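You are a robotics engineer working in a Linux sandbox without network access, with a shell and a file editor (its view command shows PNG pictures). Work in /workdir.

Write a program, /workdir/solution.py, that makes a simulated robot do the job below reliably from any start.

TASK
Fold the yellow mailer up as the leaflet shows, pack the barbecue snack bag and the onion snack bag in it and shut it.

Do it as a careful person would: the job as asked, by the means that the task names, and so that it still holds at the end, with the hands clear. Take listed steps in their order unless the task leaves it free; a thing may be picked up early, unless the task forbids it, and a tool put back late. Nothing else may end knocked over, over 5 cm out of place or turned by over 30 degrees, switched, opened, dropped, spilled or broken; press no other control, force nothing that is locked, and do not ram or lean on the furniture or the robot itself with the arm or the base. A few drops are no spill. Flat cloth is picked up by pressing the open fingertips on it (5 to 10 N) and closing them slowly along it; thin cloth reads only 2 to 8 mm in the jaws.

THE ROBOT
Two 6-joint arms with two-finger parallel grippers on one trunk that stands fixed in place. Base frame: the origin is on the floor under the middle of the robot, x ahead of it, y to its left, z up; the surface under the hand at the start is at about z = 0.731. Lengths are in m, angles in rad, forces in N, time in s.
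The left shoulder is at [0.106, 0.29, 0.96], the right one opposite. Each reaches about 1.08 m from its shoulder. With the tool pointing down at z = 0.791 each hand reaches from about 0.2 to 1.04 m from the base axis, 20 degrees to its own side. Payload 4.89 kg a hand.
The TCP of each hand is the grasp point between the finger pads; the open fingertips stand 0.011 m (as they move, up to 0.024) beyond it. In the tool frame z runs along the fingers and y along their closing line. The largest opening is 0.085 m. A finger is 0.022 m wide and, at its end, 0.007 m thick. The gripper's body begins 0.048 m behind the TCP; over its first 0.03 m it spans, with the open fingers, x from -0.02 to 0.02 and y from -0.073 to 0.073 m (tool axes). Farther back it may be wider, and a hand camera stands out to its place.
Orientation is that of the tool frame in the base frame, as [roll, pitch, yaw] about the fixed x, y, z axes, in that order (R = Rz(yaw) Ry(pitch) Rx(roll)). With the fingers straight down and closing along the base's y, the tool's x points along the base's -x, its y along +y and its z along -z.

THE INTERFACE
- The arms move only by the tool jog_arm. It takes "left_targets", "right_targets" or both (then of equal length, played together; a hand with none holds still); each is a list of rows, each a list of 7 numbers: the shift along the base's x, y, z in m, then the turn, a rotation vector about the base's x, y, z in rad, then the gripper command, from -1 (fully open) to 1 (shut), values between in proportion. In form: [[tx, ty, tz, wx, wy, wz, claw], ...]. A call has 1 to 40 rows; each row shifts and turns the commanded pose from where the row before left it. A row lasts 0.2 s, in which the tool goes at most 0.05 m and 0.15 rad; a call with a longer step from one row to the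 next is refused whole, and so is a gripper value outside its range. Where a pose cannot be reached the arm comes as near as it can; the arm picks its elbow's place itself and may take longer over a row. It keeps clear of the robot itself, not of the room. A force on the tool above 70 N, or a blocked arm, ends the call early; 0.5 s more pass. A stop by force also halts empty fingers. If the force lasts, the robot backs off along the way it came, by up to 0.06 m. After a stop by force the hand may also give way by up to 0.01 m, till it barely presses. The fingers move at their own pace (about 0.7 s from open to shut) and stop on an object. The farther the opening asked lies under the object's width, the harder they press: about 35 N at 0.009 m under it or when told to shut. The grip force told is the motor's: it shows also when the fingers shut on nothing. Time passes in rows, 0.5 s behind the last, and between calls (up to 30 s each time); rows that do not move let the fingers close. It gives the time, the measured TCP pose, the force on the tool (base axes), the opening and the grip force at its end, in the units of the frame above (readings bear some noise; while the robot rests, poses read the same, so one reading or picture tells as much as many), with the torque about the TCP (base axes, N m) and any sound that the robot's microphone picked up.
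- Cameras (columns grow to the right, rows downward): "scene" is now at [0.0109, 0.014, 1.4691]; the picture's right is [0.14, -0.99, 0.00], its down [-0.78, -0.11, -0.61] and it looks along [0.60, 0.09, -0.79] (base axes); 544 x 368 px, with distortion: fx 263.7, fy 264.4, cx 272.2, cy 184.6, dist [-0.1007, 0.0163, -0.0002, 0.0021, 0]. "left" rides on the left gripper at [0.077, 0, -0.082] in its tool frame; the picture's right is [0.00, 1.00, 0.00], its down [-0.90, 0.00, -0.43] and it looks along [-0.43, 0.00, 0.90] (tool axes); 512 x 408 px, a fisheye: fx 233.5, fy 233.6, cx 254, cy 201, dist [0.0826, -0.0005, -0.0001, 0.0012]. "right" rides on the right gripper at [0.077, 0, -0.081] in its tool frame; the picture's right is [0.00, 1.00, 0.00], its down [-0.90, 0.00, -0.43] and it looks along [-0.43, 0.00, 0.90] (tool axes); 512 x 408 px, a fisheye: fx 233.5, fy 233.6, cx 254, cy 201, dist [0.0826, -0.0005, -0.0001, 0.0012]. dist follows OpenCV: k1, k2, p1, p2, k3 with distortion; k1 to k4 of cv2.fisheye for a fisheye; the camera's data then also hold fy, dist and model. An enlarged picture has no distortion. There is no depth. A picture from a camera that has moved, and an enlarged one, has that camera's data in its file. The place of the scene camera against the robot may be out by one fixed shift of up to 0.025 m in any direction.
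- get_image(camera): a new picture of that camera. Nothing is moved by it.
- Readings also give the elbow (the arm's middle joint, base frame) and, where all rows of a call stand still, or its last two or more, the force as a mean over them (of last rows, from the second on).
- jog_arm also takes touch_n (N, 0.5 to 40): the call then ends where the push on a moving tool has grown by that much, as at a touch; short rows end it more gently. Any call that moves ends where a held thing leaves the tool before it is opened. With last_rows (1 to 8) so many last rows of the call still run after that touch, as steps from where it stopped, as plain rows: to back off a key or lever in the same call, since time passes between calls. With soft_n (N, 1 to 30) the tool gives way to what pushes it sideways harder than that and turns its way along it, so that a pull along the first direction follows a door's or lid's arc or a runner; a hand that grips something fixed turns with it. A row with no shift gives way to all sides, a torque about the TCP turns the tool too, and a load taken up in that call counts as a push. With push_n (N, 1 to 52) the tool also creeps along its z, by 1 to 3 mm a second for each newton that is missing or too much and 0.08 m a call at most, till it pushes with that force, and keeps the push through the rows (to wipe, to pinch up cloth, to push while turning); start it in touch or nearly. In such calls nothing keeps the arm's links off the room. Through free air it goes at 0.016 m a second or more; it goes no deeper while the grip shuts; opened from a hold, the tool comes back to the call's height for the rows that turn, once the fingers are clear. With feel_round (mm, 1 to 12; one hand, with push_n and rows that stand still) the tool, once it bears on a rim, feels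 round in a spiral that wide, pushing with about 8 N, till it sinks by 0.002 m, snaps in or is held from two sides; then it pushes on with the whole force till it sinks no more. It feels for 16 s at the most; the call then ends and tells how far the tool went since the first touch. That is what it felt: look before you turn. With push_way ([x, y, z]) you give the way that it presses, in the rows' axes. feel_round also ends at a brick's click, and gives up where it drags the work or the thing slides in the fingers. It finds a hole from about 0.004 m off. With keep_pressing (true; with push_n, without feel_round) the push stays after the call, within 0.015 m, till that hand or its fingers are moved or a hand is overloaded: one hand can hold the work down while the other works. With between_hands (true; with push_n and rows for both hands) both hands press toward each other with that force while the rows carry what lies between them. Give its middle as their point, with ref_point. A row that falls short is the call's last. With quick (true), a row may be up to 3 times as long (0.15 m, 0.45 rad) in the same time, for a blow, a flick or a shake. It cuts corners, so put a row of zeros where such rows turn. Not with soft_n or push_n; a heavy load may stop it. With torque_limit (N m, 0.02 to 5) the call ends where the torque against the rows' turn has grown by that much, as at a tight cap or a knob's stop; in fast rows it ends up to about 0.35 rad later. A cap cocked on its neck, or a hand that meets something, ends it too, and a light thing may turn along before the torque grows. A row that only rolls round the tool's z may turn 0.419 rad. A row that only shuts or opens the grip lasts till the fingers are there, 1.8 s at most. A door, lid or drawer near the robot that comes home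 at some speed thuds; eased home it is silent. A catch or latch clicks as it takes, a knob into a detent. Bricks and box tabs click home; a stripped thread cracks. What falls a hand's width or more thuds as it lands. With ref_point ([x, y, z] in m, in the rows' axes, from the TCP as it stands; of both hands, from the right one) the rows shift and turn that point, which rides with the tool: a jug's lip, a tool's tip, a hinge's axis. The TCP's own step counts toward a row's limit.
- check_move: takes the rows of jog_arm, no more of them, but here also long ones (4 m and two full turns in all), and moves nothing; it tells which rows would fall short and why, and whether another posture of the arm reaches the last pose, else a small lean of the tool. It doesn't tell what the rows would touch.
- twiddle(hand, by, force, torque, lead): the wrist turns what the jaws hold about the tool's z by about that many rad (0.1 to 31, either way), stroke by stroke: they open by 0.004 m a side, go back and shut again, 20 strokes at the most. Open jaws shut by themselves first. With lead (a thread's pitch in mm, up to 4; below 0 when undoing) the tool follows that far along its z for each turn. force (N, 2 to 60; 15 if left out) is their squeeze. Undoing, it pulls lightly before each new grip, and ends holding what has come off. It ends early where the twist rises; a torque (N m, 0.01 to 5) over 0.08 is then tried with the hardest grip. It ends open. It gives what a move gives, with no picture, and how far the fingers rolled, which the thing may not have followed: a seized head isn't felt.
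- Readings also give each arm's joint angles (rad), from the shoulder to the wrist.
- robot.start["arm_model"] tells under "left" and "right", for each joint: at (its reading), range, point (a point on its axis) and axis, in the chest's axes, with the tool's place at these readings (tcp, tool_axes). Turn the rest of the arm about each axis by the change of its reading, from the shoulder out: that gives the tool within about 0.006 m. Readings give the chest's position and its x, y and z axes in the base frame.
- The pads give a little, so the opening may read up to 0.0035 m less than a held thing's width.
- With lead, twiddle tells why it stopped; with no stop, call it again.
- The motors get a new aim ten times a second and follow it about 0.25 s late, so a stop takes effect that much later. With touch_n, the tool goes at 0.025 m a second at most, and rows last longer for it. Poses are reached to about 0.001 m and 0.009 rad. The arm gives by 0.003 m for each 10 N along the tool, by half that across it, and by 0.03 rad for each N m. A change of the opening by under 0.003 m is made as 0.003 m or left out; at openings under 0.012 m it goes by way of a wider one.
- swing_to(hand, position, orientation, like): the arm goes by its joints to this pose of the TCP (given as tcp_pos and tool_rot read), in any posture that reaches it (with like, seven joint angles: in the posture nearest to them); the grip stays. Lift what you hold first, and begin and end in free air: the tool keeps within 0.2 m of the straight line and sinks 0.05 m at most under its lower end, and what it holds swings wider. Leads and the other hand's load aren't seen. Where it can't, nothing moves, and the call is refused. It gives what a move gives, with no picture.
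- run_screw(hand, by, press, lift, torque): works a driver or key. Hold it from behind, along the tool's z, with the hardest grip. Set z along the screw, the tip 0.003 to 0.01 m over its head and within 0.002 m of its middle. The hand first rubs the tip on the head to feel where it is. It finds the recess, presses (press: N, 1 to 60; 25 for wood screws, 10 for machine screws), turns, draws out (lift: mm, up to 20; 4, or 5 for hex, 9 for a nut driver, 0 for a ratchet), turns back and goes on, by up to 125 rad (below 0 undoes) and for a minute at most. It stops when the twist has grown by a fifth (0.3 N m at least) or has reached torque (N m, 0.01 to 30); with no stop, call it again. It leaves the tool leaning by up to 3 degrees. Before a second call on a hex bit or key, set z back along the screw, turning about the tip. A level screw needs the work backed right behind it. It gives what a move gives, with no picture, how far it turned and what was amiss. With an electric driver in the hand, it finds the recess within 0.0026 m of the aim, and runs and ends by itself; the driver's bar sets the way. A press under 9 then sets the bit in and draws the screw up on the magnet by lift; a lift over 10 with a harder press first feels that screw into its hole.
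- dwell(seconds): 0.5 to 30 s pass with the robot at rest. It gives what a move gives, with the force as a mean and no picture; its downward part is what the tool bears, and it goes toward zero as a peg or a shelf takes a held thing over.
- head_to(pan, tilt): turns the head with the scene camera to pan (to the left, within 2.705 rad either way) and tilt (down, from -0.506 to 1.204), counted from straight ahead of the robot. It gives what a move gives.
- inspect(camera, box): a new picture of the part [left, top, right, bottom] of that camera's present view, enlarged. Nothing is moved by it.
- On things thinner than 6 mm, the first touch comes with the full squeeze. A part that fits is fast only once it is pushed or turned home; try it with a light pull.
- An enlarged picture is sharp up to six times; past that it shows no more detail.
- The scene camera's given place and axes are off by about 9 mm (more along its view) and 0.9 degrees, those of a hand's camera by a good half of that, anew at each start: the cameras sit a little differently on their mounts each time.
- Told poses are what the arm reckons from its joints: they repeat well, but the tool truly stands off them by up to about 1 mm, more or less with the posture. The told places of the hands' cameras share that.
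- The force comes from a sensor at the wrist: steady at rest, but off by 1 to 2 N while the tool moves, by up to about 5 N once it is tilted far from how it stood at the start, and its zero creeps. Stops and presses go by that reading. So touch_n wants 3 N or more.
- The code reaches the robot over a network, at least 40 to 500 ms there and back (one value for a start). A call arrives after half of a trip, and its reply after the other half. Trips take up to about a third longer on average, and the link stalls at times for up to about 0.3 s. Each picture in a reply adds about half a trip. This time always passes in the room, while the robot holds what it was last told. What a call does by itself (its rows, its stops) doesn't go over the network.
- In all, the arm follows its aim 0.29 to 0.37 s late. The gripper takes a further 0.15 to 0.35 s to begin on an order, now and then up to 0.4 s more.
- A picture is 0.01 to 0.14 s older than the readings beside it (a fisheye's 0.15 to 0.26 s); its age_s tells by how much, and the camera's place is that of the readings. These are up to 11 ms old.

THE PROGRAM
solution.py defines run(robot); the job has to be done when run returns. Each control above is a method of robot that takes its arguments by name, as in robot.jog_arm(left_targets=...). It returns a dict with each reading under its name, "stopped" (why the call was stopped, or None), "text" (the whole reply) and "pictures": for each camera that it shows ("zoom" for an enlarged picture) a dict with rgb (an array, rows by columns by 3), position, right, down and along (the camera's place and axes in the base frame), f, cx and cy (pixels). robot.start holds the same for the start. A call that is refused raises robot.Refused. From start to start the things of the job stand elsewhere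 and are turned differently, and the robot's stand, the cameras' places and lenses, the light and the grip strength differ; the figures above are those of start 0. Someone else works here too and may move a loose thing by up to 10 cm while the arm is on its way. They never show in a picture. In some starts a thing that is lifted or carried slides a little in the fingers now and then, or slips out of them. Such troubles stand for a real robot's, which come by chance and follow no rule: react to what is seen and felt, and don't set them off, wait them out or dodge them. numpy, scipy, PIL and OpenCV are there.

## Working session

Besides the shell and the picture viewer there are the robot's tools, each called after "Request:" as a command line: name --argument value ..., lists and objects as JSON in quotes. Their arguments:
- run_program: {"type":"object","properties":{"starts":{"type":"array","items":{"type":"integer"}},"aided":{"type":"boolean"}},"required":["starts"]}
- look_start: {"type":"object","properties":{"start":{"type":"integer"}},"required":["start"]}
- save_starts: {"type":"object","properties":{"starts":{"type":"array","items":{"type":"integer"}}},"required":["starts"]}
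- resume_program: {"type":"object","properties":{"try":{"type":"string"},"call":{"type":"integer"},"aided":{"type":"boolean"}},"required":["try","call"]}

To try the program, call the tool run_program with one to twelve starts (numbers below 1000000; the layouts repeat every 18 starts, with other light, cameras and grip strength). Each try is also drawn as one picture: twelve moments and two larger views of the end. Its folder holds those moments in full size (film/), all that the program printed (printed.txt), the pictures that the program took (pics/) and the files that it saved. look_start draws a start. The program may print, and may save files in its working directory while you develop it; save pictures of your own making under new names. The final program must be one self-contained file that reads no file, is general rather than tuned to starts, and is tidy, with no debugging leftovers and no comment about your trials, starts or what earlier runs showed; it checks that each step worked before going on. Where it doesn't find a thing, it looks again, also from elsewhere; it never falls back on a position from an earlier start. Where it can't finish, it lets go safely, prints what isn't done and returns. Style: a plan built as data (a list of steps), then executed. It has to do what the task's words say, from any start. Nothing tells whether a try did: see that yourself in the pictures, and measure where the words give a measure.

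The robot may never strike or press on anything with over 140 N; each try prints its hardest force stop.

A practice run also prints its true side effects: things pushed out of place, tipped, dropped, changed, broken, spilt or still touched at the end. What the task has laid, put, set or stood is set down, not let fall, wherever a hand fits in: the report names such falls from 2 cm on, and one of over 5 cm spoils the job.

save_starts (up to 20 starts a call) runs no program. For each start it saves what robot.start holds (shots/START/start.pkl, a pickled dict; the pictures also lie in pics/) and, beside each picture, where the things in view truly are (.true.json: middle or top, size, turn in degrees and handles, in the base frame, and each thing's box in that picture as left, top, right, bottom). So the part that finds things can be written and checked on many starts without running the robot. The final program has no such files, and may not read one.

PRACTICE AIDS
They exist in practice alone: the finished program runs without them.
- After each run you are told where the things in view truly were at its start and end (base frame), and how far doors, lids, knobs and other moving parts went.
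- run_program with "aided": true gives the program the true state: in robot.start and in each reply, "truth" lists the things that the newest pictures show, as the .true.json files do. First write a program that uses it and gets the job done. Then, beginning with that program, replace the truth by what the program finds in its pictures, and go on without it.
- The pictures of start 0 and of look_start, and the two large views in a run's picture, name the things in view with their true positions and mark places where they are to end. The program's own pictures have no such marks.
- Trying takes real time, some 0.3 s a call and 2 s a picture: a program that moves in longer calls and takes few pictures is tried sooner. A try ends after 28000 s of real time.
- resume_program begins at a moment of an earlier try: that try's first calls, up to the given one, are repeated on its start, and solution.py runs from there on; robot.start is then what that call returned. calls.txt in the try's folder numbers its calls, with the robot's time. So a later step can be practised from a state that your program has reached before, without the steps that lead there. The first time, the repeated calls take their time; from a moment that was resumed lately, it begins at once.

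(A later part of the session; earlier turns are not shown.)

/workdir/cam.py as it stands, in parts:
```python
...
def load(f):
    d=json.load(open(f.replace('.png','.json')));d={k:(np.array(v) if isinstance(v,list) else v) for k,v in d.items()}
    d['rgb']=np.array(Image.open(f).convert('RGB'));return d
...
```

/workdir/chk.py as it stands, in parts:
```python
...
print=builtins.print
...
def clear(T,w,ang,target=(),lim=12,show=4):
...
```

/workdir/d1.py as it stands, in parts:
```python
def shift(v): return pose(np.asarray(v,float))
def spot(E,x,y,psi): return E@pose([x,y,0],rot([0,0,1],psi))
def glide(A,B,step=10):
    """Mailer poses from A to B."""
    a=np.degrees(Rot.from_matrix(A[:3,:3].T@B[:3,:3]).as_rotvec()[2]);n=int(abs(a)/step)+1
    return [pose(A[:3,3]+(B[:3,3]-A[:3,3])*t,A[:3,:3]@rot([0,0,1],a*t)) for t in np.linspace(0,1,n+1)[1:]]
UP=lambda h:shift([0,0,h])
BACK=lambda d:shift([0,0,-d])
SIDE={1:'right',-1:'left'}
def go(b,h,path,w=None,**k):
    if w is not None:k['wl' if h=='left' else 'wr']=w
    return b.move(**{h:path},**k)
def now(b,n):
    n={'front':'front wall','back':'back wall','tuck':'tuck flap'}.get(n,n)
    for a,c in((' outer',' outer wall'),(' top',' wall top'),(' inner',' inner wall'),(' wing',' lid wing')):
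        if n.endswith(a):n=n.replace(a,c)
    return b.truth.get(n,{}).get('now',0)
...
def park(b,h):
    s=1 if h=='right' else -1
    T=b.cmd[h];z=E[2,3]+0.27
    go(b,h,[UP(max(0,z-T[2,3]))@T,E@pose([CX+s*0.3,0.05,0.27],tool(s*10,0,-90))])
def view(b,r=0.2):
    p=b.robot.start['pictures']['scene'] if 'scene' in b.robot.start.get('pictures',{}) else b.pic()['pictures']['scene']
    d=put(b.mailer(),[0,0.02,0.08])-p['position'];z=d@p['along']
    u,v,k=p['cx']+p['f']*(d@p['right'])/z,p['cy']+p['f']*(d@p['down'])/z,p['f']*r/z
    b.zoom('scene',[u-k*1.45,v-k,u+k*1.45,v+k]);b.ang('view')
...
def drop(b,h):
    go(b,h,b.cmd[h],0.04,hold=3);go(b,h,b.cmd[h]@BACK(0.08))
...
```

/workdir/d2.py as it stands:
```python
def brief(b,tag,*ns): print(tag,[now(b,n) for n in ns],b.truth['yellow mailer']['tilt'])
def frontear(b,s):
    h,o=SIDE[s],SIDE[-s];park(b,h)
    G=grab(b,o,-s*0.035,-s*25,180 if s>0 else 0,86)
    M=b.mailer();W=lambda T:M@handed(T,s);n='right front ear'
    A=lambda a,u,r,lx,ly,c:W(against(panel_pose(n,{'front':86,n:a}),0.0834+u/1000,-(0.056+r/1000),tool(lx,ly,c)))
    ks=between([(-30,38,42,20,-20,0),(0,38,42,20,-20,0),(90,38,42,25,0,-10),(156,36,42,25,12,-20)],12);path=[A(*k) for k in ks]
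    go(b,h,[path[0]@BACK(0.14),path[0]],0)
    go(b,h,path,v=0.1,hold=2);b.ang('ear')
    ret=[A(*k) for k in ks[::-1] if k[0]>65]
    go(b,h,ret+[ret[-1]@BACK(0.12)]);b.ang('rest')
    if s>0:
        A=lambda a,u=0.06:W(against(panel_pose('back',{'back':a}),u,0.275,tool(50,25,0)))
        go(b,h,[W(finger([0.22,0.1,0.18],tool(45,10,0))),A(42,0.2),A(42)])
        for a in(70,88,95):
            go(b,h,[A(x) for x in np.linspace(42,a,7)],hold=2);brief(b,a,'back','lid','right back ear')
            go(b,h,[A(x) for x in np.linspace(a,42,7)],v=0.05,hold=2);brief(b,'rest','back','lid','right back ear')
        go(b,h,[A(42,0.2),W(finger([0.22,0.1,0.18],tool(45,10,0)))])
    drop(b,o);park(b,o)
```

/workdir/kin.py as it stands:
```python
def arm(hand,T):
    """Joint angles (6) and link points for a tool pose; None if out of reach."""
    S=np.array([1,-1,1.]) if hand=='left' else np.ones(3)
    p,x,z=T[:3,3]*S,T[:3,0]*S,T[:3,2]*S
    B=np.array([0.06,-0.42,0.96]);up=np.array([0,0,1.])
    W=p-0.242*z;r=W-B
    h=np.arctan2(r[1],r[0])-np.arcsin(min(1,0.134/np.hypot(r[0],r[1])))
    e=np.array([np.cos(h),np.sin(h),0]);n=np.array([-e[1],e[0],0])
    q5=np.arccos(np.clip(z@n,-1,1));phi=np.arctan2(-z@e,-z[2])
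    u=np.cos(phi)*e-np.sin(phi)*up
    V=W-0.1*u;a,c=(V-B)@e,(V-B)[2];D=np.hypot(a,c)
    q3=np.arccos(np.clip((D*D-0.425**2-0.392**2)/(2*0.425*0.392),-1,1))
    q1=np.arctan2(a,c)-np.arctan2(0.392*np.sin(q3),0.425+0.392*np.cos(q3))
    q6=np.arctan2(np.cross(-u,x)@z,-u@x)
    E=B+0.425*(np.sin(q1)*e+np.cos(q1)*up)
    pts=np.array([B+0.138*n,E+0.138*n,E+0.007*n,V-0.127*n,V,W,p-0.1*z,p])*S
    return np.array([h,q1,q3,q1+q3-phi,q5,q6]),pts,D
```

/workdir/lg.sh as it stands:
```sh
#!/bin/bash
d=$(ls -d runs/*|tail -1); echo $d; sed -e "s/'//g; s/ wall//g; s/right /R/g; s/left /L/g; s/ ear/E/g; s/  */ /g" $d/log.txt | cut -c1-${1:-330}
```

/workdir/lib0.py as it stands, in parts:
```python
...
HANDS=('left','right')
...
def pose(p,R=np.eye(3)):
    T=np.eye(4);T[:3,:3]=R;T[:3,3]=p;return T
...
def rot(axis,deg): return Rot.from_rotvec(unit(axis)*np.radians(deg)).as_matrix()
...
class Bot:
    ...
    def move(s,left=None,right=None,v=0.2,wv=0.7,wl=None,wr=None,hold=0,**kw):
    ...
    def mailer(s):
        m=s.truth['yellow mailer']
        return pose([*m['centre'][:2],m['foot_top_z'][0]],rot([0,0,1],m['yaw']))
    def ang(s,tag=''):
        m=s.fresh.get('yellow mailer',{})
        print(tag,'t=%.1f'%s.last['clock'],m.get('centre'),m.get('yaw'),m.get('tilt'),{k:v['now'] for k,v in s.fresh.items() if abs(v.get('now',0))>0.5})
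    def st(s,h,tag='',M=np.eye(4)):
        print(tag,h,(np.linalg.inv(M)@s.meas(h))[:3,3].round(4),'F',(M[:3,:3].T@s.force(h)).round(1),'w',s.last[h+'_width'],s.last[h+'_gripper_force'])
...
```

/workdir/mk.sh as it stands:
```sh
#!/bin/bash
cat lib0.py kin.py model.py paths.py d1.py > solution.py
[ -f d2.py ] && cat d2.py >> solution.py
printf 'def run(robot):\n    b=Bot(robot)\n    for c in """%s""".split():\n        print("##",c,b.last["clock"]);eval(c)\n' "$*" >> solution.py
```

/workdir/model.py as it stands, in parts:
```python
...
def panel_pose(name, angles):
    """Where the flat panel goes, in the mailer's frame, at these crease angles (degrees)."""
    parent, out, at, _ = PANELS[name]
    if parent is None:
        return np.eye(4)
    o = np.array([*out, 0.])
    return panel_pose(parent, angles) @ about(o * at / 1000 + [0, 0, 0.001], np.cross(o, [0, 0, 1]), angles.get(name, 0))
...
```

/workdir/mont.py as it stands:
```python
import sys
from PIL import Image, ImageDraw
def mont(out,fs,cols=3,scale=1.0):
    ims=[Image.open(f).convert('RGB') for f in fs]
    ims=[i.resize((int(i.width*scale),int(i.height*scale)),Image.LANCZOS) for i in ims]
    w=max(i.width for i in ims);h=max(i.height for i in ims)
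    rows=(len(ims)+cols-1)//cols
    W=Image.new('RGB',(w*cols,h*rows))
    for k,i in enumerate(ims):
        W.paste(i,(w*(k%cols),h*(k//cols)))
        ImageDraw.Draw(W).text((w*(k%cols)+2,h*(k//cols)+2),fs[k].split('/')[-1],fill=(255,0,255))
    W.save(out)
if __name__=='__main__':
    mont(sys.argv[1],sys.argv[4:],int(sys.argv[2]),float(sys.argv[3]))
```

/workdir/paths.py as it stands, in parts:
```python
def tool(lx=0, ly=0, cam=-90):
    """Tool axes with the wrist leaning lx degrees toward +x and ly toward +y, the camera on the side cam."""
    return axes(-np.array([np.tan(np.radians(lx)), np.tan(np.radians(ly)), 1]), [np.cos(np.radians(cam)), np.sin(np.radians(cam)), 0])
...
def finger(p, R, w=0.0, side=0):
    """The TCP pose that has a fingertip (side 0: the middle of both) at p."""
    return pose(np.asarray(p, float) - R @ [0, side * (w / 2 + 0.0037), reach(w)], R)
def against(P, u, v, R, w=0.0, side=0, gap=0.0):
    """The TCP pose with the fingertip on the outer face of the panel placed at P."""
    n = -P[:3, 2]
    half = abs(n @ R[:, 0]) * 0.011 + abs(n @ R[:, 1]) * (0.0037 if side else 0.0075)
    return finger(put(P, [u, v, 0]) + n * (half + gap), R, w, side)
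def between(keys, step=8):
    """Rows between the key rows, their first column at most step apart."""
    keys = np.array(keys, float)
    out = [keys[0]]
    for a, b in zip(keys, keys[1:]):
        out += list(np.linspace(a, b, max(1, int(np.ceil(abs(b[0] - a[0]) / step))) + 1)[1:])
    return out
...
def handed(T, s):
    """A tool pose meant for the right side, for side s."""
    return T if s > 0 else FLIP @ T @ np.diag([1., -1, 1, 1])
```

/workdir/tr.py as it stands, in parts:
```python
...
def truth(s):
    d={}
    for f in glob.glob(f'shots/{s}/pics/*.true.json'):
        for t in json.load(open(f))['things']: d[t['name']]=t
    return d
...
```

```bash
cd /workdir && ./lg.sh; d=$(ls -d runs/*|tail -1); python3 mont.py pics/m.png 3 1.0 $d/pics/*zoom.png
```

```text
runs/020_start13
## view(b) 165.6
view t=165.6 [0.623, 0.106, 0.728] -98.0 0 {Rinner: 0.9, LfrontE: 1.3, Rtop: 1.0, RfrontE: 1.3, RbackE: 74.8, LbackE: 76.3, front: 72.7}
## frontear(b,-1) 165.6
grab R[ 0.0446 -0.0601 0.0573] F [ 0.2 0.5 -0.3] w 0.002 14.9
 t=175.8 [0.623, 0.106, 0.728] -98.0 0 {front: 85.8, RfrontE: 1.3, RbackE: 74.8, Rtop: 1.0, back: 48.8, LfrontE: 1.3, Rinner: 0.9, LbackE: 76.3}
ear t=184.8 [0.623, 0.106, 0.728] -98.0 0 {LfrontE: 156.3, front: 85.8, RfrontE: 1.3, LbackE: 76.3, RbackE: 74.8, back: 48.8, Rtop: 1.0, Rinner: 0.9}
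rest t=188.1 [0.623, 0.106, 0.728] -98.0 0 {front: 85.8, RfrontE: 1.3, RbackE: 74.8, LfrontE: 82.1, Rtop: 1.0, back: 48.8, Rinner: 0.9, LbackE: 76.3}
## frontear(b,1) 195.6
grab L[-0.0452 -0.061 0.0581] F [-0.2 -0.3 -0.2] w 0.002 14.8
 t=202.8 [0.623, 0.106, 0.727] -98.0 0 {front: 85.6, LfrontE: 82.0, LbackE: 76.3, back: 48.9, RfrontE: 1.3, RbackE: 74.7}
ear t=211.5 [0.623, 0.106, 0.728] -98.0 0 {RfrontE: 154.5, front: 85.5, LfrontE: 82.0, RbackE: 74.7, Rtop: 1.0, LbackE: 76.3, back: 48.9, Rinner: 0.9}
rest t=214.9 [0.623, 0.106, 0.728] -98.0 0 {front: 85.6, LfrontE: 82.0, LbackE: 76.3, RfrontE: 80.9, back: 48.9, Rtop: 1.0, Rinner: 0.9, RbackE: 74.7}
70 [70.2, 0.3, 74.7] 0
rest [65.8, 0.3, 74.7] 0
88 [87.0, 1.0, 74.7] 0
rest [66.0, 0.9, 74.7] 0
95 [91.9, 3.4, 74.7] 0
rest [65.9, 1.0, 74.7] 0
## sidewall(b,1) 250.8
grab L[-0.0446 -0.0558 0.0585] F [-0.2 0.5 -0.6] w 0.002 14.8
 t=262.7 [0.624, 0.106, 0.728] -98.0 0 {front: 89.6, LfrontE: 82.0, LbackE: 76.3, RfrontE: 80.9, back: 64.7, RbackE: 74.7, lid: 0.9}
carried t=265.1 [0.618, 0.109, 0.728] -131.0 0 {front: 89.6, LfrontE: 82.0, LbackE: 76.2, RfrontE: 80.9, back: 63.7, RbackE: 74.7, lid: 0.8}
[[ 1.e+00 -9.e-04]
 [ 0.e+00 6.e-04]]
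50 t=271.0 [0.618, 0.109, 0.728] -131.0 0 {front: 89.6, LfrontE: 82.0, Rinner: 8.1, Rtop: 8.6, LbackE: 76.2, Router: 44.8, RfrontE: 86.6, back: 63.7, RbackE: 74.7}
90 t=273.4 [0.618, 0.109, 0.728] -131.0 0 {Rinner: 6.3, front: 89.8, LfrontE: 82.0, Rtop: 6.9, Router: 84.7, RfrontE: 89.2, RbackE: 86.7, LbackE: 76.2, back: 60.6}
45 t=275.5 [0.618, 0.109, 0.728] -131.0 0 {Rinner: 13.7, Rtop: 26.3, front: 89.8, LfrontE: 82.0, Router: 90.4, RfrontE: 90.1, RbackE: 91.0, LbackE: 76.2, back: 60.6}
 R[ 0.0934 -0.0043 0.1202] F [ 1.5 0.5 -0.2] w 0.0552 0.0
90 t=277.8 [0.618, 0.109, 0.728] -131.0 0 {Rtop: 63.3, Rinner: 23.6, front: 89.9, LfrontE: 82.0, Router: 90.3, RfrontE: 90.0, RbackE: 94.6, LbackE: 76.2, back: 60.6}
 R[ 0.0718 -0.0047 0.0983] F [0.3 0.7 1.4] w 0.0557 0.1
view t=277.8 [0.618, 0.109, 0.728] -131.0 0 {Rtop: 63.3, Rinner: 23.6, front: 89.9, LfrontE: 82.0, Router: 90.3, RfrontE: 90.0, RbackE: 94.7, LbackE: 76.2, back: 60.6}
## pinch(b,1) 277.8
0.055 t=279.6 [0.618, 0.109, 0.728] -131.0 0 {Rtop: 56.8, Rinner: 47.6, front: 89.9, Router: 90.3, LfrontE: 82.0, RfrontE: 90.0, RbackE: 94.6, back: 60.7, LbackE: 76.2}
 R[ 0.0669 -0.0047 0.0853] F [1.1 0.9 2. ] w 0.0557 0.1
0.05 t=281.1 [0.618, 0.109, 0.728] -131.0 0 {Rinner: 68.4, Rtop: 52.2, Router: 89.2, RfrontE: 89.5, front: 89.9, LfrontE: 82.0, RbackE: 90.5, back: 60.8, LbackE: 76.2}
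 R[ 0.0635 -0.0049 0.0715] F [0.1 0.2 1.3] w 0.0507 0.2
0.04 t=282.7 [0.618, 0.109, 0.728] -131.0 0 {Rinner: 87.8, Rtop: 49.7, Router: 89.3, RfrontE: 89.5, front: 89.9, LfrontE: 82.0, RbackE: 90.1, back: 60.9, LbackE: 76.2}
 R[ 0.0678 -0.0044 0.0617] F [-0.2 0.7 2. ] w 0.0395 0.1
0.03 t=284.1 [0.617, 0.108, 0.727] -131.0 0 {Rinner: 103.9, Rtop: 44.5, Router: 89.5, RfrontE: 89.5, front: 89.9, LfrontE: 82.0, RbackE: 89.8, back: 60.9, LbackE: 76.2}
 R[ 0.0725 -0.0048 0.0572] F [-0.7 0. 3.2] w 0.0311 3.0
0.02 t=286.1 [0.617, 0.108, 0.727] -131.0 0 {Rinner: 114.7, Rtop: 41.2, Router: 89.8, RfrontE: 89.5, front: 89.7, LfrontE: 82.0, RbackE: 89.9, back: 61.2, LbackE: 76.2}
 R[ 0.0767 -0.0047 0.0561] F [-6.1 -0.6 4.2] w 0.0244 11.1
0.013 t=288.1 [0.616, 0.107, 0.728] -131.0 0 {Rinner: 118.5, Rtop: 43.9, Router: 90.0, RfrontE: 89.6, front: 89.6, LfrontE: 82.0, RbackE: 90.0, back: 61.5, LbackE: 76.2}
 R[ 0.08 -0.0047 0.0562] F [-6.4 -0.8 1.8] w 0.0188 11.9
0.0 t=290.4 [0.617, 0.108, 0.728] -131.0 0 {Rinner: 122.8, Router: 90.1, Rtop: 50.9, RfrontE: 89.7, front: 89.6, LfrontE: 82.0, RbackE: 90.0, back: 62.0, LbackE: 76.2}
 R[ 0.0831 -0.0047 0.0555] F [-3. -1.7 2.1] w 0.0104 16.1
let go t=293.5 [0.617, 0.109, 0.728] -131.0 0 {front: 89.9, LfrontE: 82.0, Rinner: 70.6, Rtop: 29.3, RfrontE: 87.3, RbackE: 75.0, Router: 50.0, LbackE: 76.2, back: 62.2}
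view t=296.8 [0.618, 0.109, 0.727] -131.0 0 {Rinner: 70.5, Rtop: 29.3, LfrontE: 82.0, RfrontE: 80.9, RbackE: 74.9, Router: 50.0, front: 73.4, LbackE: 76.2, lid: 0.6, back: 61.7}
```

View /workdir/pics/m.png

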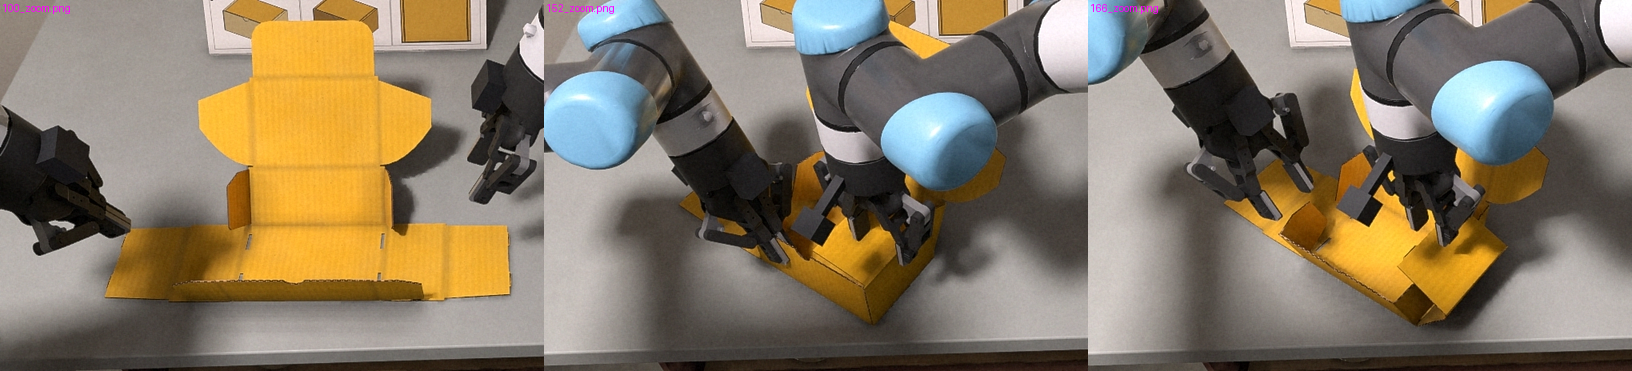

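```bash
cd /workdir && grep -E " (281.1|250.8) s" runs/020_start13/calls.txt | cut -c1-40; cat >> d2.py <<'E'
def lock(b,s):
    h,o=SIDE[s],SIDE[-s];view(b);M=b.mailer();W=lambda T:M@handed(T,s);b.w[h]=0.05
    N=[SIDE[s]+x for x in(' outer',' top',' inner',' front ear',' back ear')]+['front','back']
    drop(b,o);brief(b,'dropped',*N)
    A=lambda a,u=-0.058:W(against(panel_pose('back',{'back':a}),u,0.275,tool(-50,20,180)))
    go(b,o,[W(finger([-0.2,-0.03,0.2],tool(-45,0,180))),A(50,-0.2),A(50)],0)
    go(b,o,[A(x) for x in np.linspace(50,89,7)],hold=2);brief(b,'lid up',*N);b.ang()
    Q=lambda w,z:W(finger([0.0875-w/2,-0.005,z],tool(0,0,-90),w))
    for w,z in((0.04,0.044),(0.03,0.040),(0.02,0.036),(0.013,0.032),(0.0,0.03),(0,0.027),(0,0.024)):
        go(b,h,Q(max(w,0.0075),z),w,v=0.04,hold=2);brief(b,w,*N);b.st(h,'',M)
    go(b,h,b.cmd[h],0.03,hold=3);go(b,h,UP(0.08)@b.cmd[h]);brief(b,'let go',*N)
    go(b,o,[A(x) for x in np.linspace(89,55,7)]+[A(55,-0.2)],hold=2);brief(b,'lid off',*N)
    park(b,h);view(b,0.15)
E
./mk.sh 'lock(b,1)'
```

```text
104 250.8 s jog_arm
119 281.1 s jog_arm
```

Request:
resume_program --try "020_start13" --call 119 --aided true

```text
start 13: the program crashed; ended at 287 s after 5 calls; force stops 0; side effects: order right side is still touched; order right inner is still touched; picture: runs/021_start13/film.png
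truly, at the start (base frame, m): yellow mailer middle [0.649, 0.031, 0.727], turned -105.0 degrees; barbecue snack bag middle [0.675, -0.269, 0.793], turned 85.0 degrees; yellow mailer inside top [0.653, 0.03, 0.728], turned -105.0 degrees; onion snack bag middle [0.609, -0.263, 0.793], turned 85.0 degrees; bag spout middle [0.771, -0.448, 0.759], turned -96.0 degrees; yellow mailer left front ear middle [0.589, 0.158, 0.727], turned to -0.0 degrees (shut 90.0, open 0.0); yellow mailer front wall middle [0.561, 0.054, 0.727], turned to 0.0 degrees (shut 90.0, open 0.0); wooden bag holder middle [0.642, -0.266, 0.75], turned 85.0 degrees; spacer sleeve middle [0.818, -0.523, 0.794], turned -96.0 degrees; yellow mailer left outer wall middle [0.68, 0.149, 0.727], turned to -0.0 degrees (shut 90.0, open 0.0); yellow mailer left wall top middle [0.689, 0.186, 0.727], turned to 0.0 degrees (shut 90.0, open 0.0); yellow mailer left inner wall middle [0.699, 0.222, 0.727], turned to 0.0 degrees (shut 90.0, open 0.0); yellow mailer right front ear middle [0.535, -0.051, 0.727], turned to -0.0 degrees (shut 90.0, open 0.0); yellow mailer left back ear middle [0.764, 0.113, 0.727], turned to 0.0 degrees (shut 90.0, open 0.0); yellow mailer right inner wall middle [0.599, -0.161, 0.727], turned to 0.0 degrees (shut 90.0, open 0.0); yellow mailer back wall middle [0.738, 0.008, 0.727], turned to -0.0 degrees (shut 90.0, open 0.0)
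truly, at the end (base frame, m): yellow mailer middle [0.618, 0.109, 0.728], turned -131.0 degrees; barbecue snack bag middle [0.675, -0.269, 0.793], turned 85.0 degrees; yellow mailer inside top [0.621, 0.106, 0.729], turned -131.0 degrees; yellow mailer right inner wall middle [0.583, 0.069, 0.785], turned to 67.2 degrees (shut 90.0, open 0.0); yellow mailer right wall top middle [0.562, 0.044, 0.801], turned to 53.2 degrees (shut 90.0, open 0.0); yellow mailer right outer wall middle [0.561, 0.043, 0.764], turned to 88.3 degrees (shut 90.0, open 0.0); yellow mailer right front ear middle [0.532, 0.072, 0.767], turned to 89.0 degrees (shut 90.0, open 0.0); yellow mailer right back ear middle [0.601, 0.012, 0.77], turned to 89.2 degrees (shut 90.0, open 0.0); yellow mailer front wall middle [0.569, 0.151, 0.762], turned to 75.6 degrees (shut 90.0, open 0.0); yellow mailer back wall middle [0.673, 0.06, 0.759], turned to 60.8 degrees (shut 90.0, open 0.0); yellow mailer right lid wing middle [0.638, -0.047, 0.839], turned to 0.1 degrees (shut 90.0, open 0.0); yellow mailer lid middle [0.706, 0.032, 0.839], turned to 0.8 degrees (shut 90.0, open 0.0); yellow mailer left lid wing middle [0.775, 0.111, 0.839], turned to 0.1 degrees (shut 90.0, open 0.0); yellow mailer left front ear middle [0.644, 0.201, 0.767], turned to 82.0 degrees (shut 90.0, open 0.0); yellow mailer left back ear middle [0.715, 0.142, 0.769], turned to 76.2 degrees (shut 90.0, open 0.0); yellow mailer left outer wall middle [0.698, 0.201, 0.728], turned to 0.1 degrees (shut 90.0, open 0.0)
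truly, parts that move: yellow mailer left front ear turns from 90 (shut) to 0 (open) degrees: -0 at the start, -0 to 156.3 on the way, 82 at the end; yellow mailer front wall turns from 90 (shut) to 0 (open) degrees: 0 at the start, 0 to 89.9 on the way, 75.6 at the end; yellow mailer left outer wall turns from 90 (shut) to 0 (open) degrees: -0 at the start, -0 to 0.1 on the way, 0.1 at the end; yellow mailer left wall top turns from 90 (shut) to 0 (open) degrees: 0 at the start, 0 to 0.5 on the way, 0.5 at the end; yellow mailer left inner wall turns from 90 (shut) to 0 (open) degrees: 0 at the start, 0 to 0.1 on the way, 0.1 at the end; yellow mailer right front ear turns from 90 (shut) to 0 (open) degrees: -0 at the start, -0 to 154.5 on the way, 89 at the end; yellow mailer left back ear turns from 90 (shut) to 0 (open) degrees: 0 at the start, 0 to 76.3 on the way, 76.2 at the end; yellow mailer right inner wall turns from 90 (shut) to 0 (open) degrees: 0 at the start, 0 to 68.4 on the way, 67.2 at the end
Traceback (most recent call last):
  File "solution.py", line 326, in run
    print("##",c,b.last["clock"]);eval(c)
                                  ~~~~^^^
  File "<string>", line 1, in <module>
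  File "solution.py", line 315, in lock
    go(b,o,[W(finger([-0.2,-0.03,0.2],tool(-45,0,180))),A(50,-0.2),A(50)],0)
    ~~^^^^^^^^^^^^^^^^^^^^^^^^^^^^^^^^^^^^^^^^^^^^^^^^^^^^^^^^^^^^^^^^^^^^^^
  File "solution.py", line 169, in go
    return b.move(**{h:path},**k)
           ~~~~~~^^^^^^^^^^^^^^^^
  File "solution.py", line 54, in move
    if 'out of reach' in r['text']: raise RuntimeError('reach')
                                    ^^^^^^^^^^^^^^^^^^^^^^^^^^^
RuntimeError: reach
```

```bash
cd /workdir && ./lg.sh; d=$(ls -d runs/*|tail -1); python3 mont.py pics/m.png 3 1.0 $d/pics/*zoom.png
```

```text
runs/021_start13
## lock(b,1) 281.1
view t=281.1 [0.618, 0.109, 0.728] -131.0 0 {Rinner: 68.3, Rtop: 52.3, Router: 89.2, RfrontE: 89.5, front: 89.9, LfrontE: 82.0, RbackE: 90.5, back: 60.8, LbackE: 76.2, lid: 0.8}
dropped [88.3, 52.9, 67.8, 89.0, 89.1, 75.6, 60.8] 0
 > [Lhand out of reach, approached as far as the arm can: row 8 (row 8: joint 3 at its end (1 is at the shoulder); short by 0.012 m and 0.017 rad)]
```

View /workdir/pics/m.png

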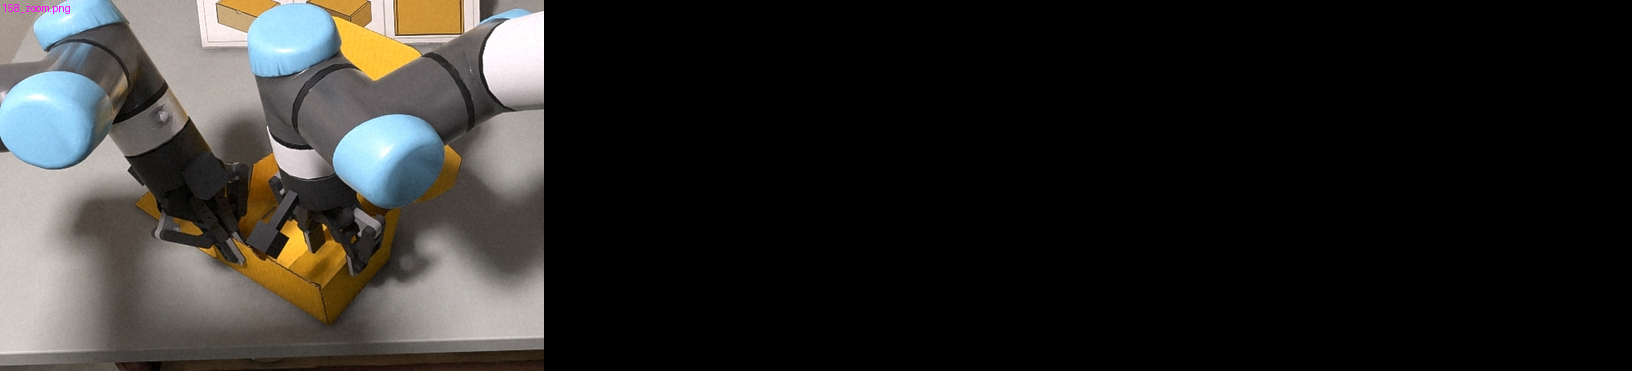

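```bash
cd /workdir && cat > mk.sh <<'E'
#!/bin/bash
cat lib0.py kin.py model.py paths.py d1.py > solution.py
[ -f d2.py ] && cat d2.py >> solution.py
cat >> solution.py <<EOF
def run(robot):
    import pickle
    b=Bot(robot)
    for c in """$* None""".split():
        pickle.dump(({k:v for k,v in b.last.items() if k!='pictures'},b.truth),open('s%.1f.pkl'%b.last['clock'],'wb'))
        print("##",c,b.last["clock"]);eval(c)
EOF
E
cat > dry.py <<'E'
import sys,pickle,os,builtins,traceback
src=open('solution.py').read();last,truth=pickle.load(open(sys.argv[1],'rb'))
os.makedirs('/tmp/dry',exist_ok=True);os.chdir('/tmp/dry');exec(src)
LO=np.array([-2.97,-1.66,0.2,-1.15,0.25,-3.0]);HI=np.array([2.97,1.95,2.75,4.76,2.9,3.0])
class Fake:
    def __init__(s):
        s.start=dict(last,truth=list(truth.values()));s.r=dict(s.start)
        s.T={h:pose(last[h+'_tcp_pos'],Rot.from_euler('xyz',last[h+'_tool_rot']).as_matrix()) for h in HANDS}
    def jog_arm(s,left_targets=None,right_targets=None,**k):
        for h,rows in zip(HANDS,(left_targets,right_targets)):
            bad=None
            for q in rows or []:
                T=s.T[h]=pose(s.T[h][:3,3]+q[:3],Rot.from_rotvec(q[3:6]).as_matrix()@s.T[h][:3,:3])
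                j,pts,D=arm(h,T)
                if (j<LO).any() or (j>HI).any(): bad=(j.round(2),round(D,3))
                s.r[h+'_tcp_pos']=T[:3,3];s.r[h+'_tool_rot']=Rot.from_matrix(T[:3,:3]).as_euler('xyz')
            if bad: builtins.print([(f.name,f.lineno) for f in traceback.extract_stack()[3:-2]],h,bad)
        s.r.update(text='clock',stopped=None);return dict(s.r)
view=lambda *a:None
c0=carry
def carry(b,h,G,goal):
    c0(b,h,G,goal);m=truth['yellow mailer'];m['centre']=goal[:3,3];m['yaw']=np.degrees(np.arctan2(goal[1,0],goal[0,0]))
run(Fake());builtins.print('dry run done')
E
python3 - <<'E'
exec(open('chk.py').read())
M=pose([0.618,0.109,0.726],rot([0,0,1],-131))
for a,u in((55,-0.2),(55,-0.118),(89,-0.118)):
    T=against(panel_pose('back',{'back':a}),u,0.185,tool(-52,12,180));print(arm('left',M@T)[0].round(2),clear(T,0,{'back':max(a,61)},[]))
E
sed -i "s/A=lambda a,u=-0.058:W(against(panel_pose('back',{'back':a}),u,0.275,tool(-50,20,180)))/A=lambda a,u=-0.118:W(against(panel_pose('back',{'back':a}),u,0.185,tool(-52,12,180)))/" d2.py;  ./mk.sh 'lock(b,1)'
```

```text
[-0.02  1.46  0.    0.67  1.05 -2.42] 
[ 0.05  1.45  0.    0.69  1.01 -2.37] link/left wing 1, pad/left wing 7
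[-0.    1.15  0.53  0.9   1.04 -2.41] pad/left wing -0, link/left wing 5
```

```bash
cd /workdir && python3 - <<'E'
exec(open('chk.py').read())
M=pose([0.618,0.109,0.726],rot([0,0,1],-86))
for a,u in((52,-0.2),(52,-0.118),(89,-0.118)):
    T=against(panel_pose('back',{'back':a}),u,0.185,tool(-52,20,180));print(arm('left',M@T)[0].round(2),clear(T,0,{'back':max(a,61)},[]))
s=open('d2.py').read()
s=s.replace("view(b);M=b.mailer();W=lambda T:M@handed(T,s);b.w[h]=0.05\n","""view(b);M=b.mailer();b.w[h]=0.05;goal=spot(E,CX,0.11,10*s)
    b.move(**{k:[m@np.linalg.inv(M)@b.cmd[k] for m in glide(M,goal,4)] for k in HANDS},v=0.1,wv=0.4);b.ang('turned')
    M=b.mailer();W=lambda T:M@handed(T,s)
""").replace("tool(-52,12,180)","tool(-52,20,180)")
open('d2.py','w').write(s)
E
./mk.sh 'lock(b,1)'
```

```text
[-0.33  0.83  1.31  1.54  0.81 -1.91] 
[-0.22  0.82  1.34  1.66  0.75 -1.77] link/left wing 5
[-0.23  0.63  1.59  1.71  0.76 -1.79] pad/left wing 0, link/left wing 8
```

Request:
resume_program --try "020_start13" --call 119 --aided true

```text
start 13: the program ran to its end; ended at 317 s after 22 calls; force stops 0; side effects: none; picture: runs/022_start13/film.png
truly, at the start (base frame, m): yellow mailer middle [0.649, 0.031, 0.727], turned -105.0 degrees; barbecue snack bag middle [0.675, -0.269, 0.793], turned 85.0 degrees; yellow mailer inside top [0.653, 0.03, 0.728], turned -105.0 degrees; onion snack bag middle [0.609, -0.263, 0.793], turned 85.0 degrees; bag spout middle [0.771, -0.448, 0.759], turned -96.0 degrees; yellow mailer left front ear middle [0.589, 0.158, 0.727], turned to -0.0 degrees (shut 90.0, open 0.0); yellow mailer front wall middle [0.561, 0.054, 0.727], turned to 0.0 degrees (shut 90.0, open 0.0); wooden bag holder middle [0.642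, -0.266, 0.75], turned 85.0 degrees; spacer sleeve middle [0.818, -0.523, 0.794], turned -96.0 degrees; yellow mailer left outer wall middle [0.68, 0.149, 0.727], turned to -0.0 degrees (shut 90.0, open 0.0); yellow mailer left wall top middle [0.689, 0.186, 0.727], turned to 0.0 degrees (shut 90.0, open 0.0); yellow mailer left inner wall middle [0.699, 0.222, 0.727], turned to 0.0 degrees (shut 90.0, open 0.0); yellow mailer right front ear middle [0.535, -0.051, 0.727], turned to -0.0 degrees (shut 90.0, open 0.0); yellow mailer left back ear middle [0.764, 0.113, 0.727], turned to 0.0 degrees (shut 90.0, open 0.0); yellow mailer right inner wall middle [0.599, -0.161, 0.727], turned to 0.0 degrees (shut 90.0, open 0.0); yellow mailer back wall middle [0.738, 0.008, 0.727], turned to -0.0 degrees (shut 90.0, open 0.0)
truly, at the end (base frame, m): yellow mailer middle [0.535, 0.106, 0.775], turned -86.0 degrees; barbecue snack bag middle [0.675, -0.269, 0.793], turned 85.0 degrees; yellow mailer inside top [0.538, 0.107, 0.773], turned -86.0 degrees; onion snack bag middle [0.609, -0.263, 0.793], turned 85.0 degrees; yellow mailer left lid wing middle [0.683, 0.222, 0.728], turned to 1.3 degrees (shut 90.0, open 0.0); yellow mailer left back ear middle [0.591, 0.2, 0.752], turned to 75.9 degrees (shut 90.0, open 0.0); yellow mailer left inner wall middle [0.523, 0.304, 0.777], turned to 1.0 degrees (shut 90.0, open 0.0); yellow mailer left wall top middle [0.524, 0.266, 0.776], turned to 0.9 degrees (shut 90.0, open 0.0); yellow mailer left front ear middle [0.541, 0.194, 0.831], turned to 81.6 degrees (shut 90.0, open 0.0); yellow mailer tuck flap middle [0.778, 0.124, 0.728], turned to 0.9 degrees (shut 90.0, open 0.0); yellow mailer left outer wall middle [0.527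, 0.228, 0.776], turned to 0.8 degrees (shut 90.0, open 0.0); yellow mailer lid middle [0.69, 0.117, 0.728], turned to -0.2 degrees (shut 90.0, open 0.0); yellow mailer right wall top middle [0.594, -0.021, 0.806], turned to 31.0 degrees (shut 90.0, open 0.0); yellow mailer right front ear middle [0.554, 0.02, 0.831], turned to 81.2 degrees (shut 90.0, open 0.0); yellow mailer right outer wall middle [0.567, 0.0, 0.79], turned to 51.2 degrees (shut 90.0, open 0.0); yellow mailer right inner wall middle [0.608, 0.011, 0.816], turned to 69.2 degrees (shut 90.0, open 0.0)
truly, parts that move: yellow mailer left front ear turns from 90 (shut) to 0 (open) degrees: -0 at the start, -0 to 82 on the way, 81.6 at the end; yellow mailer front wall turns from 90 (shut) to 0 (open) degrees: 0 at the start, 0 to 89.9 on the way, 76.6 at the end; yellow mailer left outer wall turns from 90 (shut) to 0 (open) degrees: -0 at the start, -0.1 to 6 on the way, 0.8 at the end; yellow mailer left wall top turns from 90 (shut) to 0 (open) degrees: 0 at the start, 0 to 0.9 on the way, 0.9 at the end; yellow mailer left inner wall turns from 90 (shut) to 0 (open) degrees: 0 at the start, 0 to 1 on the way, 1 at the end; yellow mailer right front ear turns from 90 (shut) to 0 (open) degrees: -0 at the start, -0 to 90.4 on the way, 81.2 at the end; yellow mailer left back ear turns from 90 (shut) to 0 (open) degrees: 0 at the start, 0 to 76.2 on the way, 75.9 at the end; yellow mailer right inner wall turns from 90 (shut) to 0 (open) degrees: 0 at the start, 0 to 117.9 on the way, 69.2 at the end
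```

```bash
cd /workdir && ./lg.sh; d=$(ls -d runs/*|tail -1); python3 mont.py pics/m.png 2 1.0 $d/pics/*zoom.png
```

```text
runs/022_start13
## lock(b,1) 281.1
view t=281.1 [0.618, 0.109, 0.728] -131.0 0 {Rinner: 68.3, Rtop: 52.3, Router: 89.2, RfrontE: 89.5, front: 89.9, LfrontE: 82.0, RbackE: 90.5, back: 60.8, LbackE: 76.2, lid: 0.8}
turned t=284.5 [0.607, 0.108, 0.728] -86.0 0 {Rinner: 65.0, Rtop: 55.4, Router: 88.8, RfrontE: 89.5, front: 89.6, LfrontE: 82.0, RbackE: 90.2, back: 60.8, LbackE: 76.2, lid: 0.7}
dropped [88.2, 55.5, 65.2, 89.0, 89.2, 76.6, 60.8] 0
lid up [89.0, 51.6, 74.8, 90.4, 90.4, 76.3, 65.5] 3
 t=293.8 [0.589, 0.112, 0.733] -75.0 3 {Rinner: 74.8, Rtop: 51.6, Llid wing: 9.4, Router: 89.0, RfrontE: 90.4, RbackE: 90.4, front: 76.3, back: 65.5, LbackE: 76.2, lid: 7.3, tuck flap: 1.0, LfrontE: 82.0}
 > [stopped in row 3 (Rhand): the held thing Lthe tool; the commanded pose is now the measured one]
0.04 [89.1, 41.7, 97.1, 89.3, 89.4, 76.3, 65.6] 0
 R[ 0.068 -0.0047 0.0671] F [ 0.8 -0.4 0. ] w 0.0403 0.7
0.03 [89.5, 38.3, 108.4, 89.4, 89.5, 76.3, 65.7] 0
 R[ 0.0716 -0.0043 0.066 ] F [-1.2 -0.1 4. ] w 0.0336 7.2
0.02 [89.6, 37.3, 113.4, 89.4, 89.5, 76.5, 65.7] 0
 R[ 0.0764 -0.004 0.0647] F [-1.8 1.1 9.2] w 0.03 18.3
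0.013 [89.7, 37.5, 114.4, 89.4, 89.5, 76.7, 65.8] 0
 R[ 0.0788 -0.0033 0.0642] F [-5.4 0.5 14.7] w 0.0283 18.8
0.0 [89.7, 38.2, 114.6, 89.4, 89.5, 76.8, 65.9] 0
 R[ 0.0805 -0.0032 0.0639] F [-7.2 1. 17.7] w 0.0272 17.2
0 [89.8, 42.0, 117.7, 89.5, 89.4, 77.2, 66.0] 0
 R[ 0.0822 -0.0022 0.062 ] F [-1.6 1.1 20.5] w 0.0232 18.2
0 [89.8, 45.6, 117.9, 89.5, 89.4, 77.6, 66.2] 0
 R[ 0.0832 -0.0019 0.0609] F [ 0.3 2.3 23.8] w 0.0207 17.9
let go [89.4, 35.3, 106.8, 89.3, 89.2, 77.0, 66.3] 16
 > [stopped in row 6 (Rhand): the held thing Lthe tool; the commanded pose is now the measured one]
lid off [87.3, 35.2, 84.8, 88.8, 88.1, 76.6, 60.3] 61
view t=317.1 [0.535, 0.106, 0.775] -86.0 59 {Llid wing: 1.3, LbackE: 75.9, Linner: 1.0, Ltop: 0.9, LfrontE: 81.6, tuck flap: 0.9, Louter: 0.8, Rtop: 31.0, RfrontE: 81.2, Router: 51.2, Rinner: 69.2}
## None 317.1
```

View /workdir/pics/m.png

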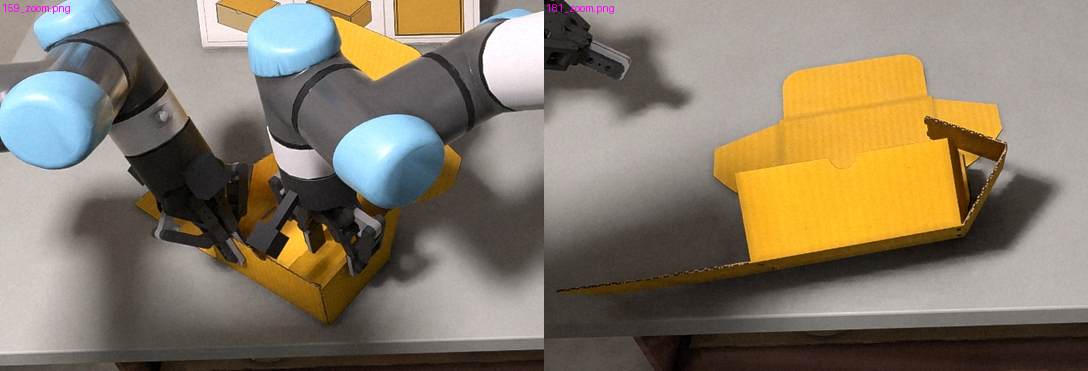

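```bash
cd /workdir && grep -E " (273.4) s" runs/020_start13/calls.txt | cut -c1-40; cat >> d2.py <<'E'
def leave(b,s):
    h,o=SIDE[s],SIDE[-s];view(b);M=b.mailer();W=lambda T:M@handed(T,s);w=b.w[h]=0.055
    P=lambda a:panel_pose('right inner',{'right outer':a})
    A=lambda a,lx:W(against(P(a),0.205,-0.005,tool(lx,0,-90),w,1))
    go(b,h,[A(*k) for k in between([(85,30),(38,45)])]+[A(38,45)@BACK(0.04)]);park(b,h)
    carry(b,o,np.linalg.inv(M)@b.cmd[o],spot(E,CX,0.11,0));drop(b,o);b.ang('left')
def holdlid(b,s):
    o=SIDE[-s];M=b.mailer();W=lambda T:M@handed(T,s);a0=now(b,'back')
    G=lambda a:W(panel_pose('back',{'back':a-90})@finger([-0.078,0.056,0.125],tool(-55,0,180))@shift([0,0,0.0]))
    G=lambda a:W(panel_pose('back',{'back':a-90})@finger([-0.058,0.056,0.15],tool(-50,0,180)))
    go(b,o,[W(finger([-0.2,-0.03,0.2],tool(-45,0,180))),G(a0)@BACK(0.1)],0.06)
    go(b,o,G(a0));go(b,o,G(a0),0,hold=3);go(b,o,[G(a) for a in np.linspace(a0,90,6)],v=0.08);b.ang('lid held');b.st(o,'',M)
def roll(b,s):
    h,o=SIDE[s],SIDE[-s];M=b.mailer();W=lambda T:M@handed(T,s);w=0.055
    N=[SIDE[s]+x for x in(' outer',' top',' inner',' front ear',' back ear')]+['front','back']
    P=lambda a,f=0:panel_pose('right inner',{'right outer':a,'right top':f/2,'right inner':f/2})
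    A=lambda a,f,u,lx:W(against(P(a,f),u/1000,-0.008,tool(lx,0,-90),w,1))
    go(b,h,[A(35,0,212,50)@BACK(0.08),A(35,0,212,50)],w)
    go(b,h,[A(*k) for k in between([(35,0,212,50),(55,0,205,42),(90,0,200,30)],5)],v=0.1);brief(b,'90',*N)
    go(b,h,[A(90,*k) for k in between([(0,200,30),(90,205,0)])],v=0.08);brief(b,'180',*N);b.ang()
    Q=lambda w,z,x:W(finger([x-w/2,-0.008,z],tool(0,0,-90),w))
    for w,z,x in((0.055,0.062,0.093),(0.05,0.05,0.088),(0.04,0.042,0.0875),(0.03,0.037,0.0875),(0.02,0.034,0.0875),(0.013,0.032,0.087),(0.0,0.03,0.087),(0,0.027,0.087),(0,0.024,0.087)):
        go(b,h,Q(max(w,0.0075),z,x),w,v=0.04,hold=2);brief(b,w,*N);b.st(h,'',M)
    go(b,h,b.cmd[h],0.03,hold=3);brief(b,'opened',*N);view(b,0.15)
E
./mk.sh 'leave(b,1) holdlid(b,1) roll(b,1)'; python3 -c "
exec(open('chk.py').read());print(tool(40,0,-90))"; python3 dry.py runs/022_start13/s281.1.pkl
```

```text
113 273.4 s jog_arm
[[ 3.59326121e-17 -7.66044443e-01 -6.42787610e-01]
 [-1.00000000e+00 -4.69066938e-17 -0.00000000e+00]
 [-3.01510416e-17  6.42787610e-01 -7.66044443e-01]]
dry run done
```

Request:
resume_program --try "020_start13" --call 113 --aided true

```text
start 13: the program ran to its end; ended at 321 s after 26 calls; force stops 0; side effects: order right front ear is still touched; order lid is still touched; order left dust is still touched; order right inner is still touched; picture: runs/023_start13/film.png
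truly, at the start (base frame, m): yellow mailer middle [0.649, 0.031, 0.727], turned -105.0 degrees; barbecue snack bag middle [0.675, -0.269, 0.793], turned 85.0 degrees; yellow mailer inside top [0.653, 0.03, 0.728], turned -105.0 degrees; onion snack bag middle [0.609, -0.263, 0.793], turned 85.0 degrees; bag spout middle [0.771, -0.448, 0.759], turned -96.0 degrees; yellow mailer left front ear middle [0.589, 0.158, 0.727], turned to -0.0 degrees (shut 90.0, open 0.0); yellow mailer front wall middle [0.561, 0.054, 0.727], turned to 0.0 degrees (shut 90.0, open 0.0); wooden bag holder middle [0.642, -0.266, 0.75], turned 85.0 degrees; spacer sleeve middle [0.818, -0.523, 0.794], turned -96.0 degrees; yellow mailer left outer wall middle [0.68, 0.149, 0.727], turned to -0.0 degrees (shut 90.0, open 0.0); yellow mailer left wall top middle [0.689, 0.186, 0.727], turned to 0.0 degrees (shut 90.0, open 0.0); yellow mailer left inner wall middle [0.699, 0.222, 0.727], turned to 0.0 degrees (shut 90.0, open 0.0); yellow mailer right front ear middle [0.535, -0.051, 0.727], turned to -0.0 degrees (shut 90.0, open 0.0); yellow mailer left back ear middle [0.764, 0.113, 0.727], turned to 0.0 degrees (shut 90.0, open 0.0); yellow mailer right inner wall middle [0.599, -0.161, 0.727], turned to 0.0 degrees (shut 90.0, open 0.0); yellow mailer back wall middle [0.738, 0.008, 0.727], turned to -0.0 degrees (shut 90.0, open 0.0)
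truly, at the end (base frame, m): yellow mailer middle [0.615, 0.136, 0.734], turned -103.0 degrees; barbecue snack bag middle [0.675, -0.269, 0.793], turned 85.0 degrees; yellow mailer inside top [0.619, 0.135, 0.735], turned -103.0 degrees; onion snack bag middle [0.609, -0.263, 0.793], turned 85.0 degrees; yellow mailer right inner wall middle [0.588, 0.018, 0.779], turned to -53.4 degrees (shut 90.0, open 0.0); yellow mailer right outer wall middle [0.589, 0.02, 0.742], turned to 27.8 degrees (shut 90.0, open 0.0); yellow mailer right wall top middle [0.582, -0.01, 0.755], turned to 167.5 degrees (shut 90.0, open 0.0); yellow mailer left lid wing middle [0.683, 0.217, 0.869], turned to 4.3 degrees (shut 90.0, open 0.0); yellow mailer right front ear middle [0.552, 0.055, 0.767], turned to 75.4 degrees (shut 90.0, open 0.0); yellow mailer right back ear middle [0.625, 0.045, 0.761], turned to 88.3 degrees (shut 90.0, open 0.0); yellow mailer lid middle [0.662, 0.115, 0.861], turned to 1.7 degrees (shut 90.0, open 0.0); yellow mailer tuck flap middle [0.655, 0.11, 0.948], turned to 1.0 degrees (shut 90.0, open 0.0); yellow mailer right lid wing middle [0.639, 0.013, 0.853], turned to 0.1 degrees (shut 90.0, open 0.0); yellow mailer left back ear middle [0.664, 0.213, 0.775], turned to 76.2 degrees (shut 90.0, open 0.0); yellow mailer front wall middle [0.549, 0.148, 0.768], turned to 71.4 degrees (shut 90.0, open 0.0); yellow mailer back wall middle [0.668, 0.121, 0.77], turned to 91.8 degrees (shut 90.0, open 0.0)
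truly, parts that move: yellow mailer left front ear turns from 90 (shut) to 0 (open) degrees: -0 at the start, -0 to 156.3 on the way, 81.9 at the end; yellow mailer front wall turns from 90 (shut) to 0 (open) degrees: 0 at the start, 0 to 89.9 on the way, 71.4 at the end; yellow mailer left outer wall turns from 90 (shut) to 0 (open) degrees: -0 at the start, -0 to 0.2 on the way, 0 at the end; yellow mailer left wall top turns from 90 (shut) to 0 (open) degrees: 0 at the start, 0 to 0.5 on the way, 0.5 at the end; yellow mailer left inner wall turns from 90 (shut) to 0 (open) degrees: 0 at the start, 0 to 0.1 on the way, 0.1 at the end; yellow mailer right front ear turns from 90 (shut) to 0 (open) degrees: -0 at the start, -0 to 154.5 on the way, 75.4 at the end; yellow mailer left back ear turns from 90 (shut) to 0 (open) degrees: 0 at the start, 0 to 76.3 on the way, 76.2 at the end; yellow mailer right inner wall turns from 90 (shut) to 0 (open) degrees: 0 at the start, -100.8 to 9.2 on the way, -53.4 at the end
```

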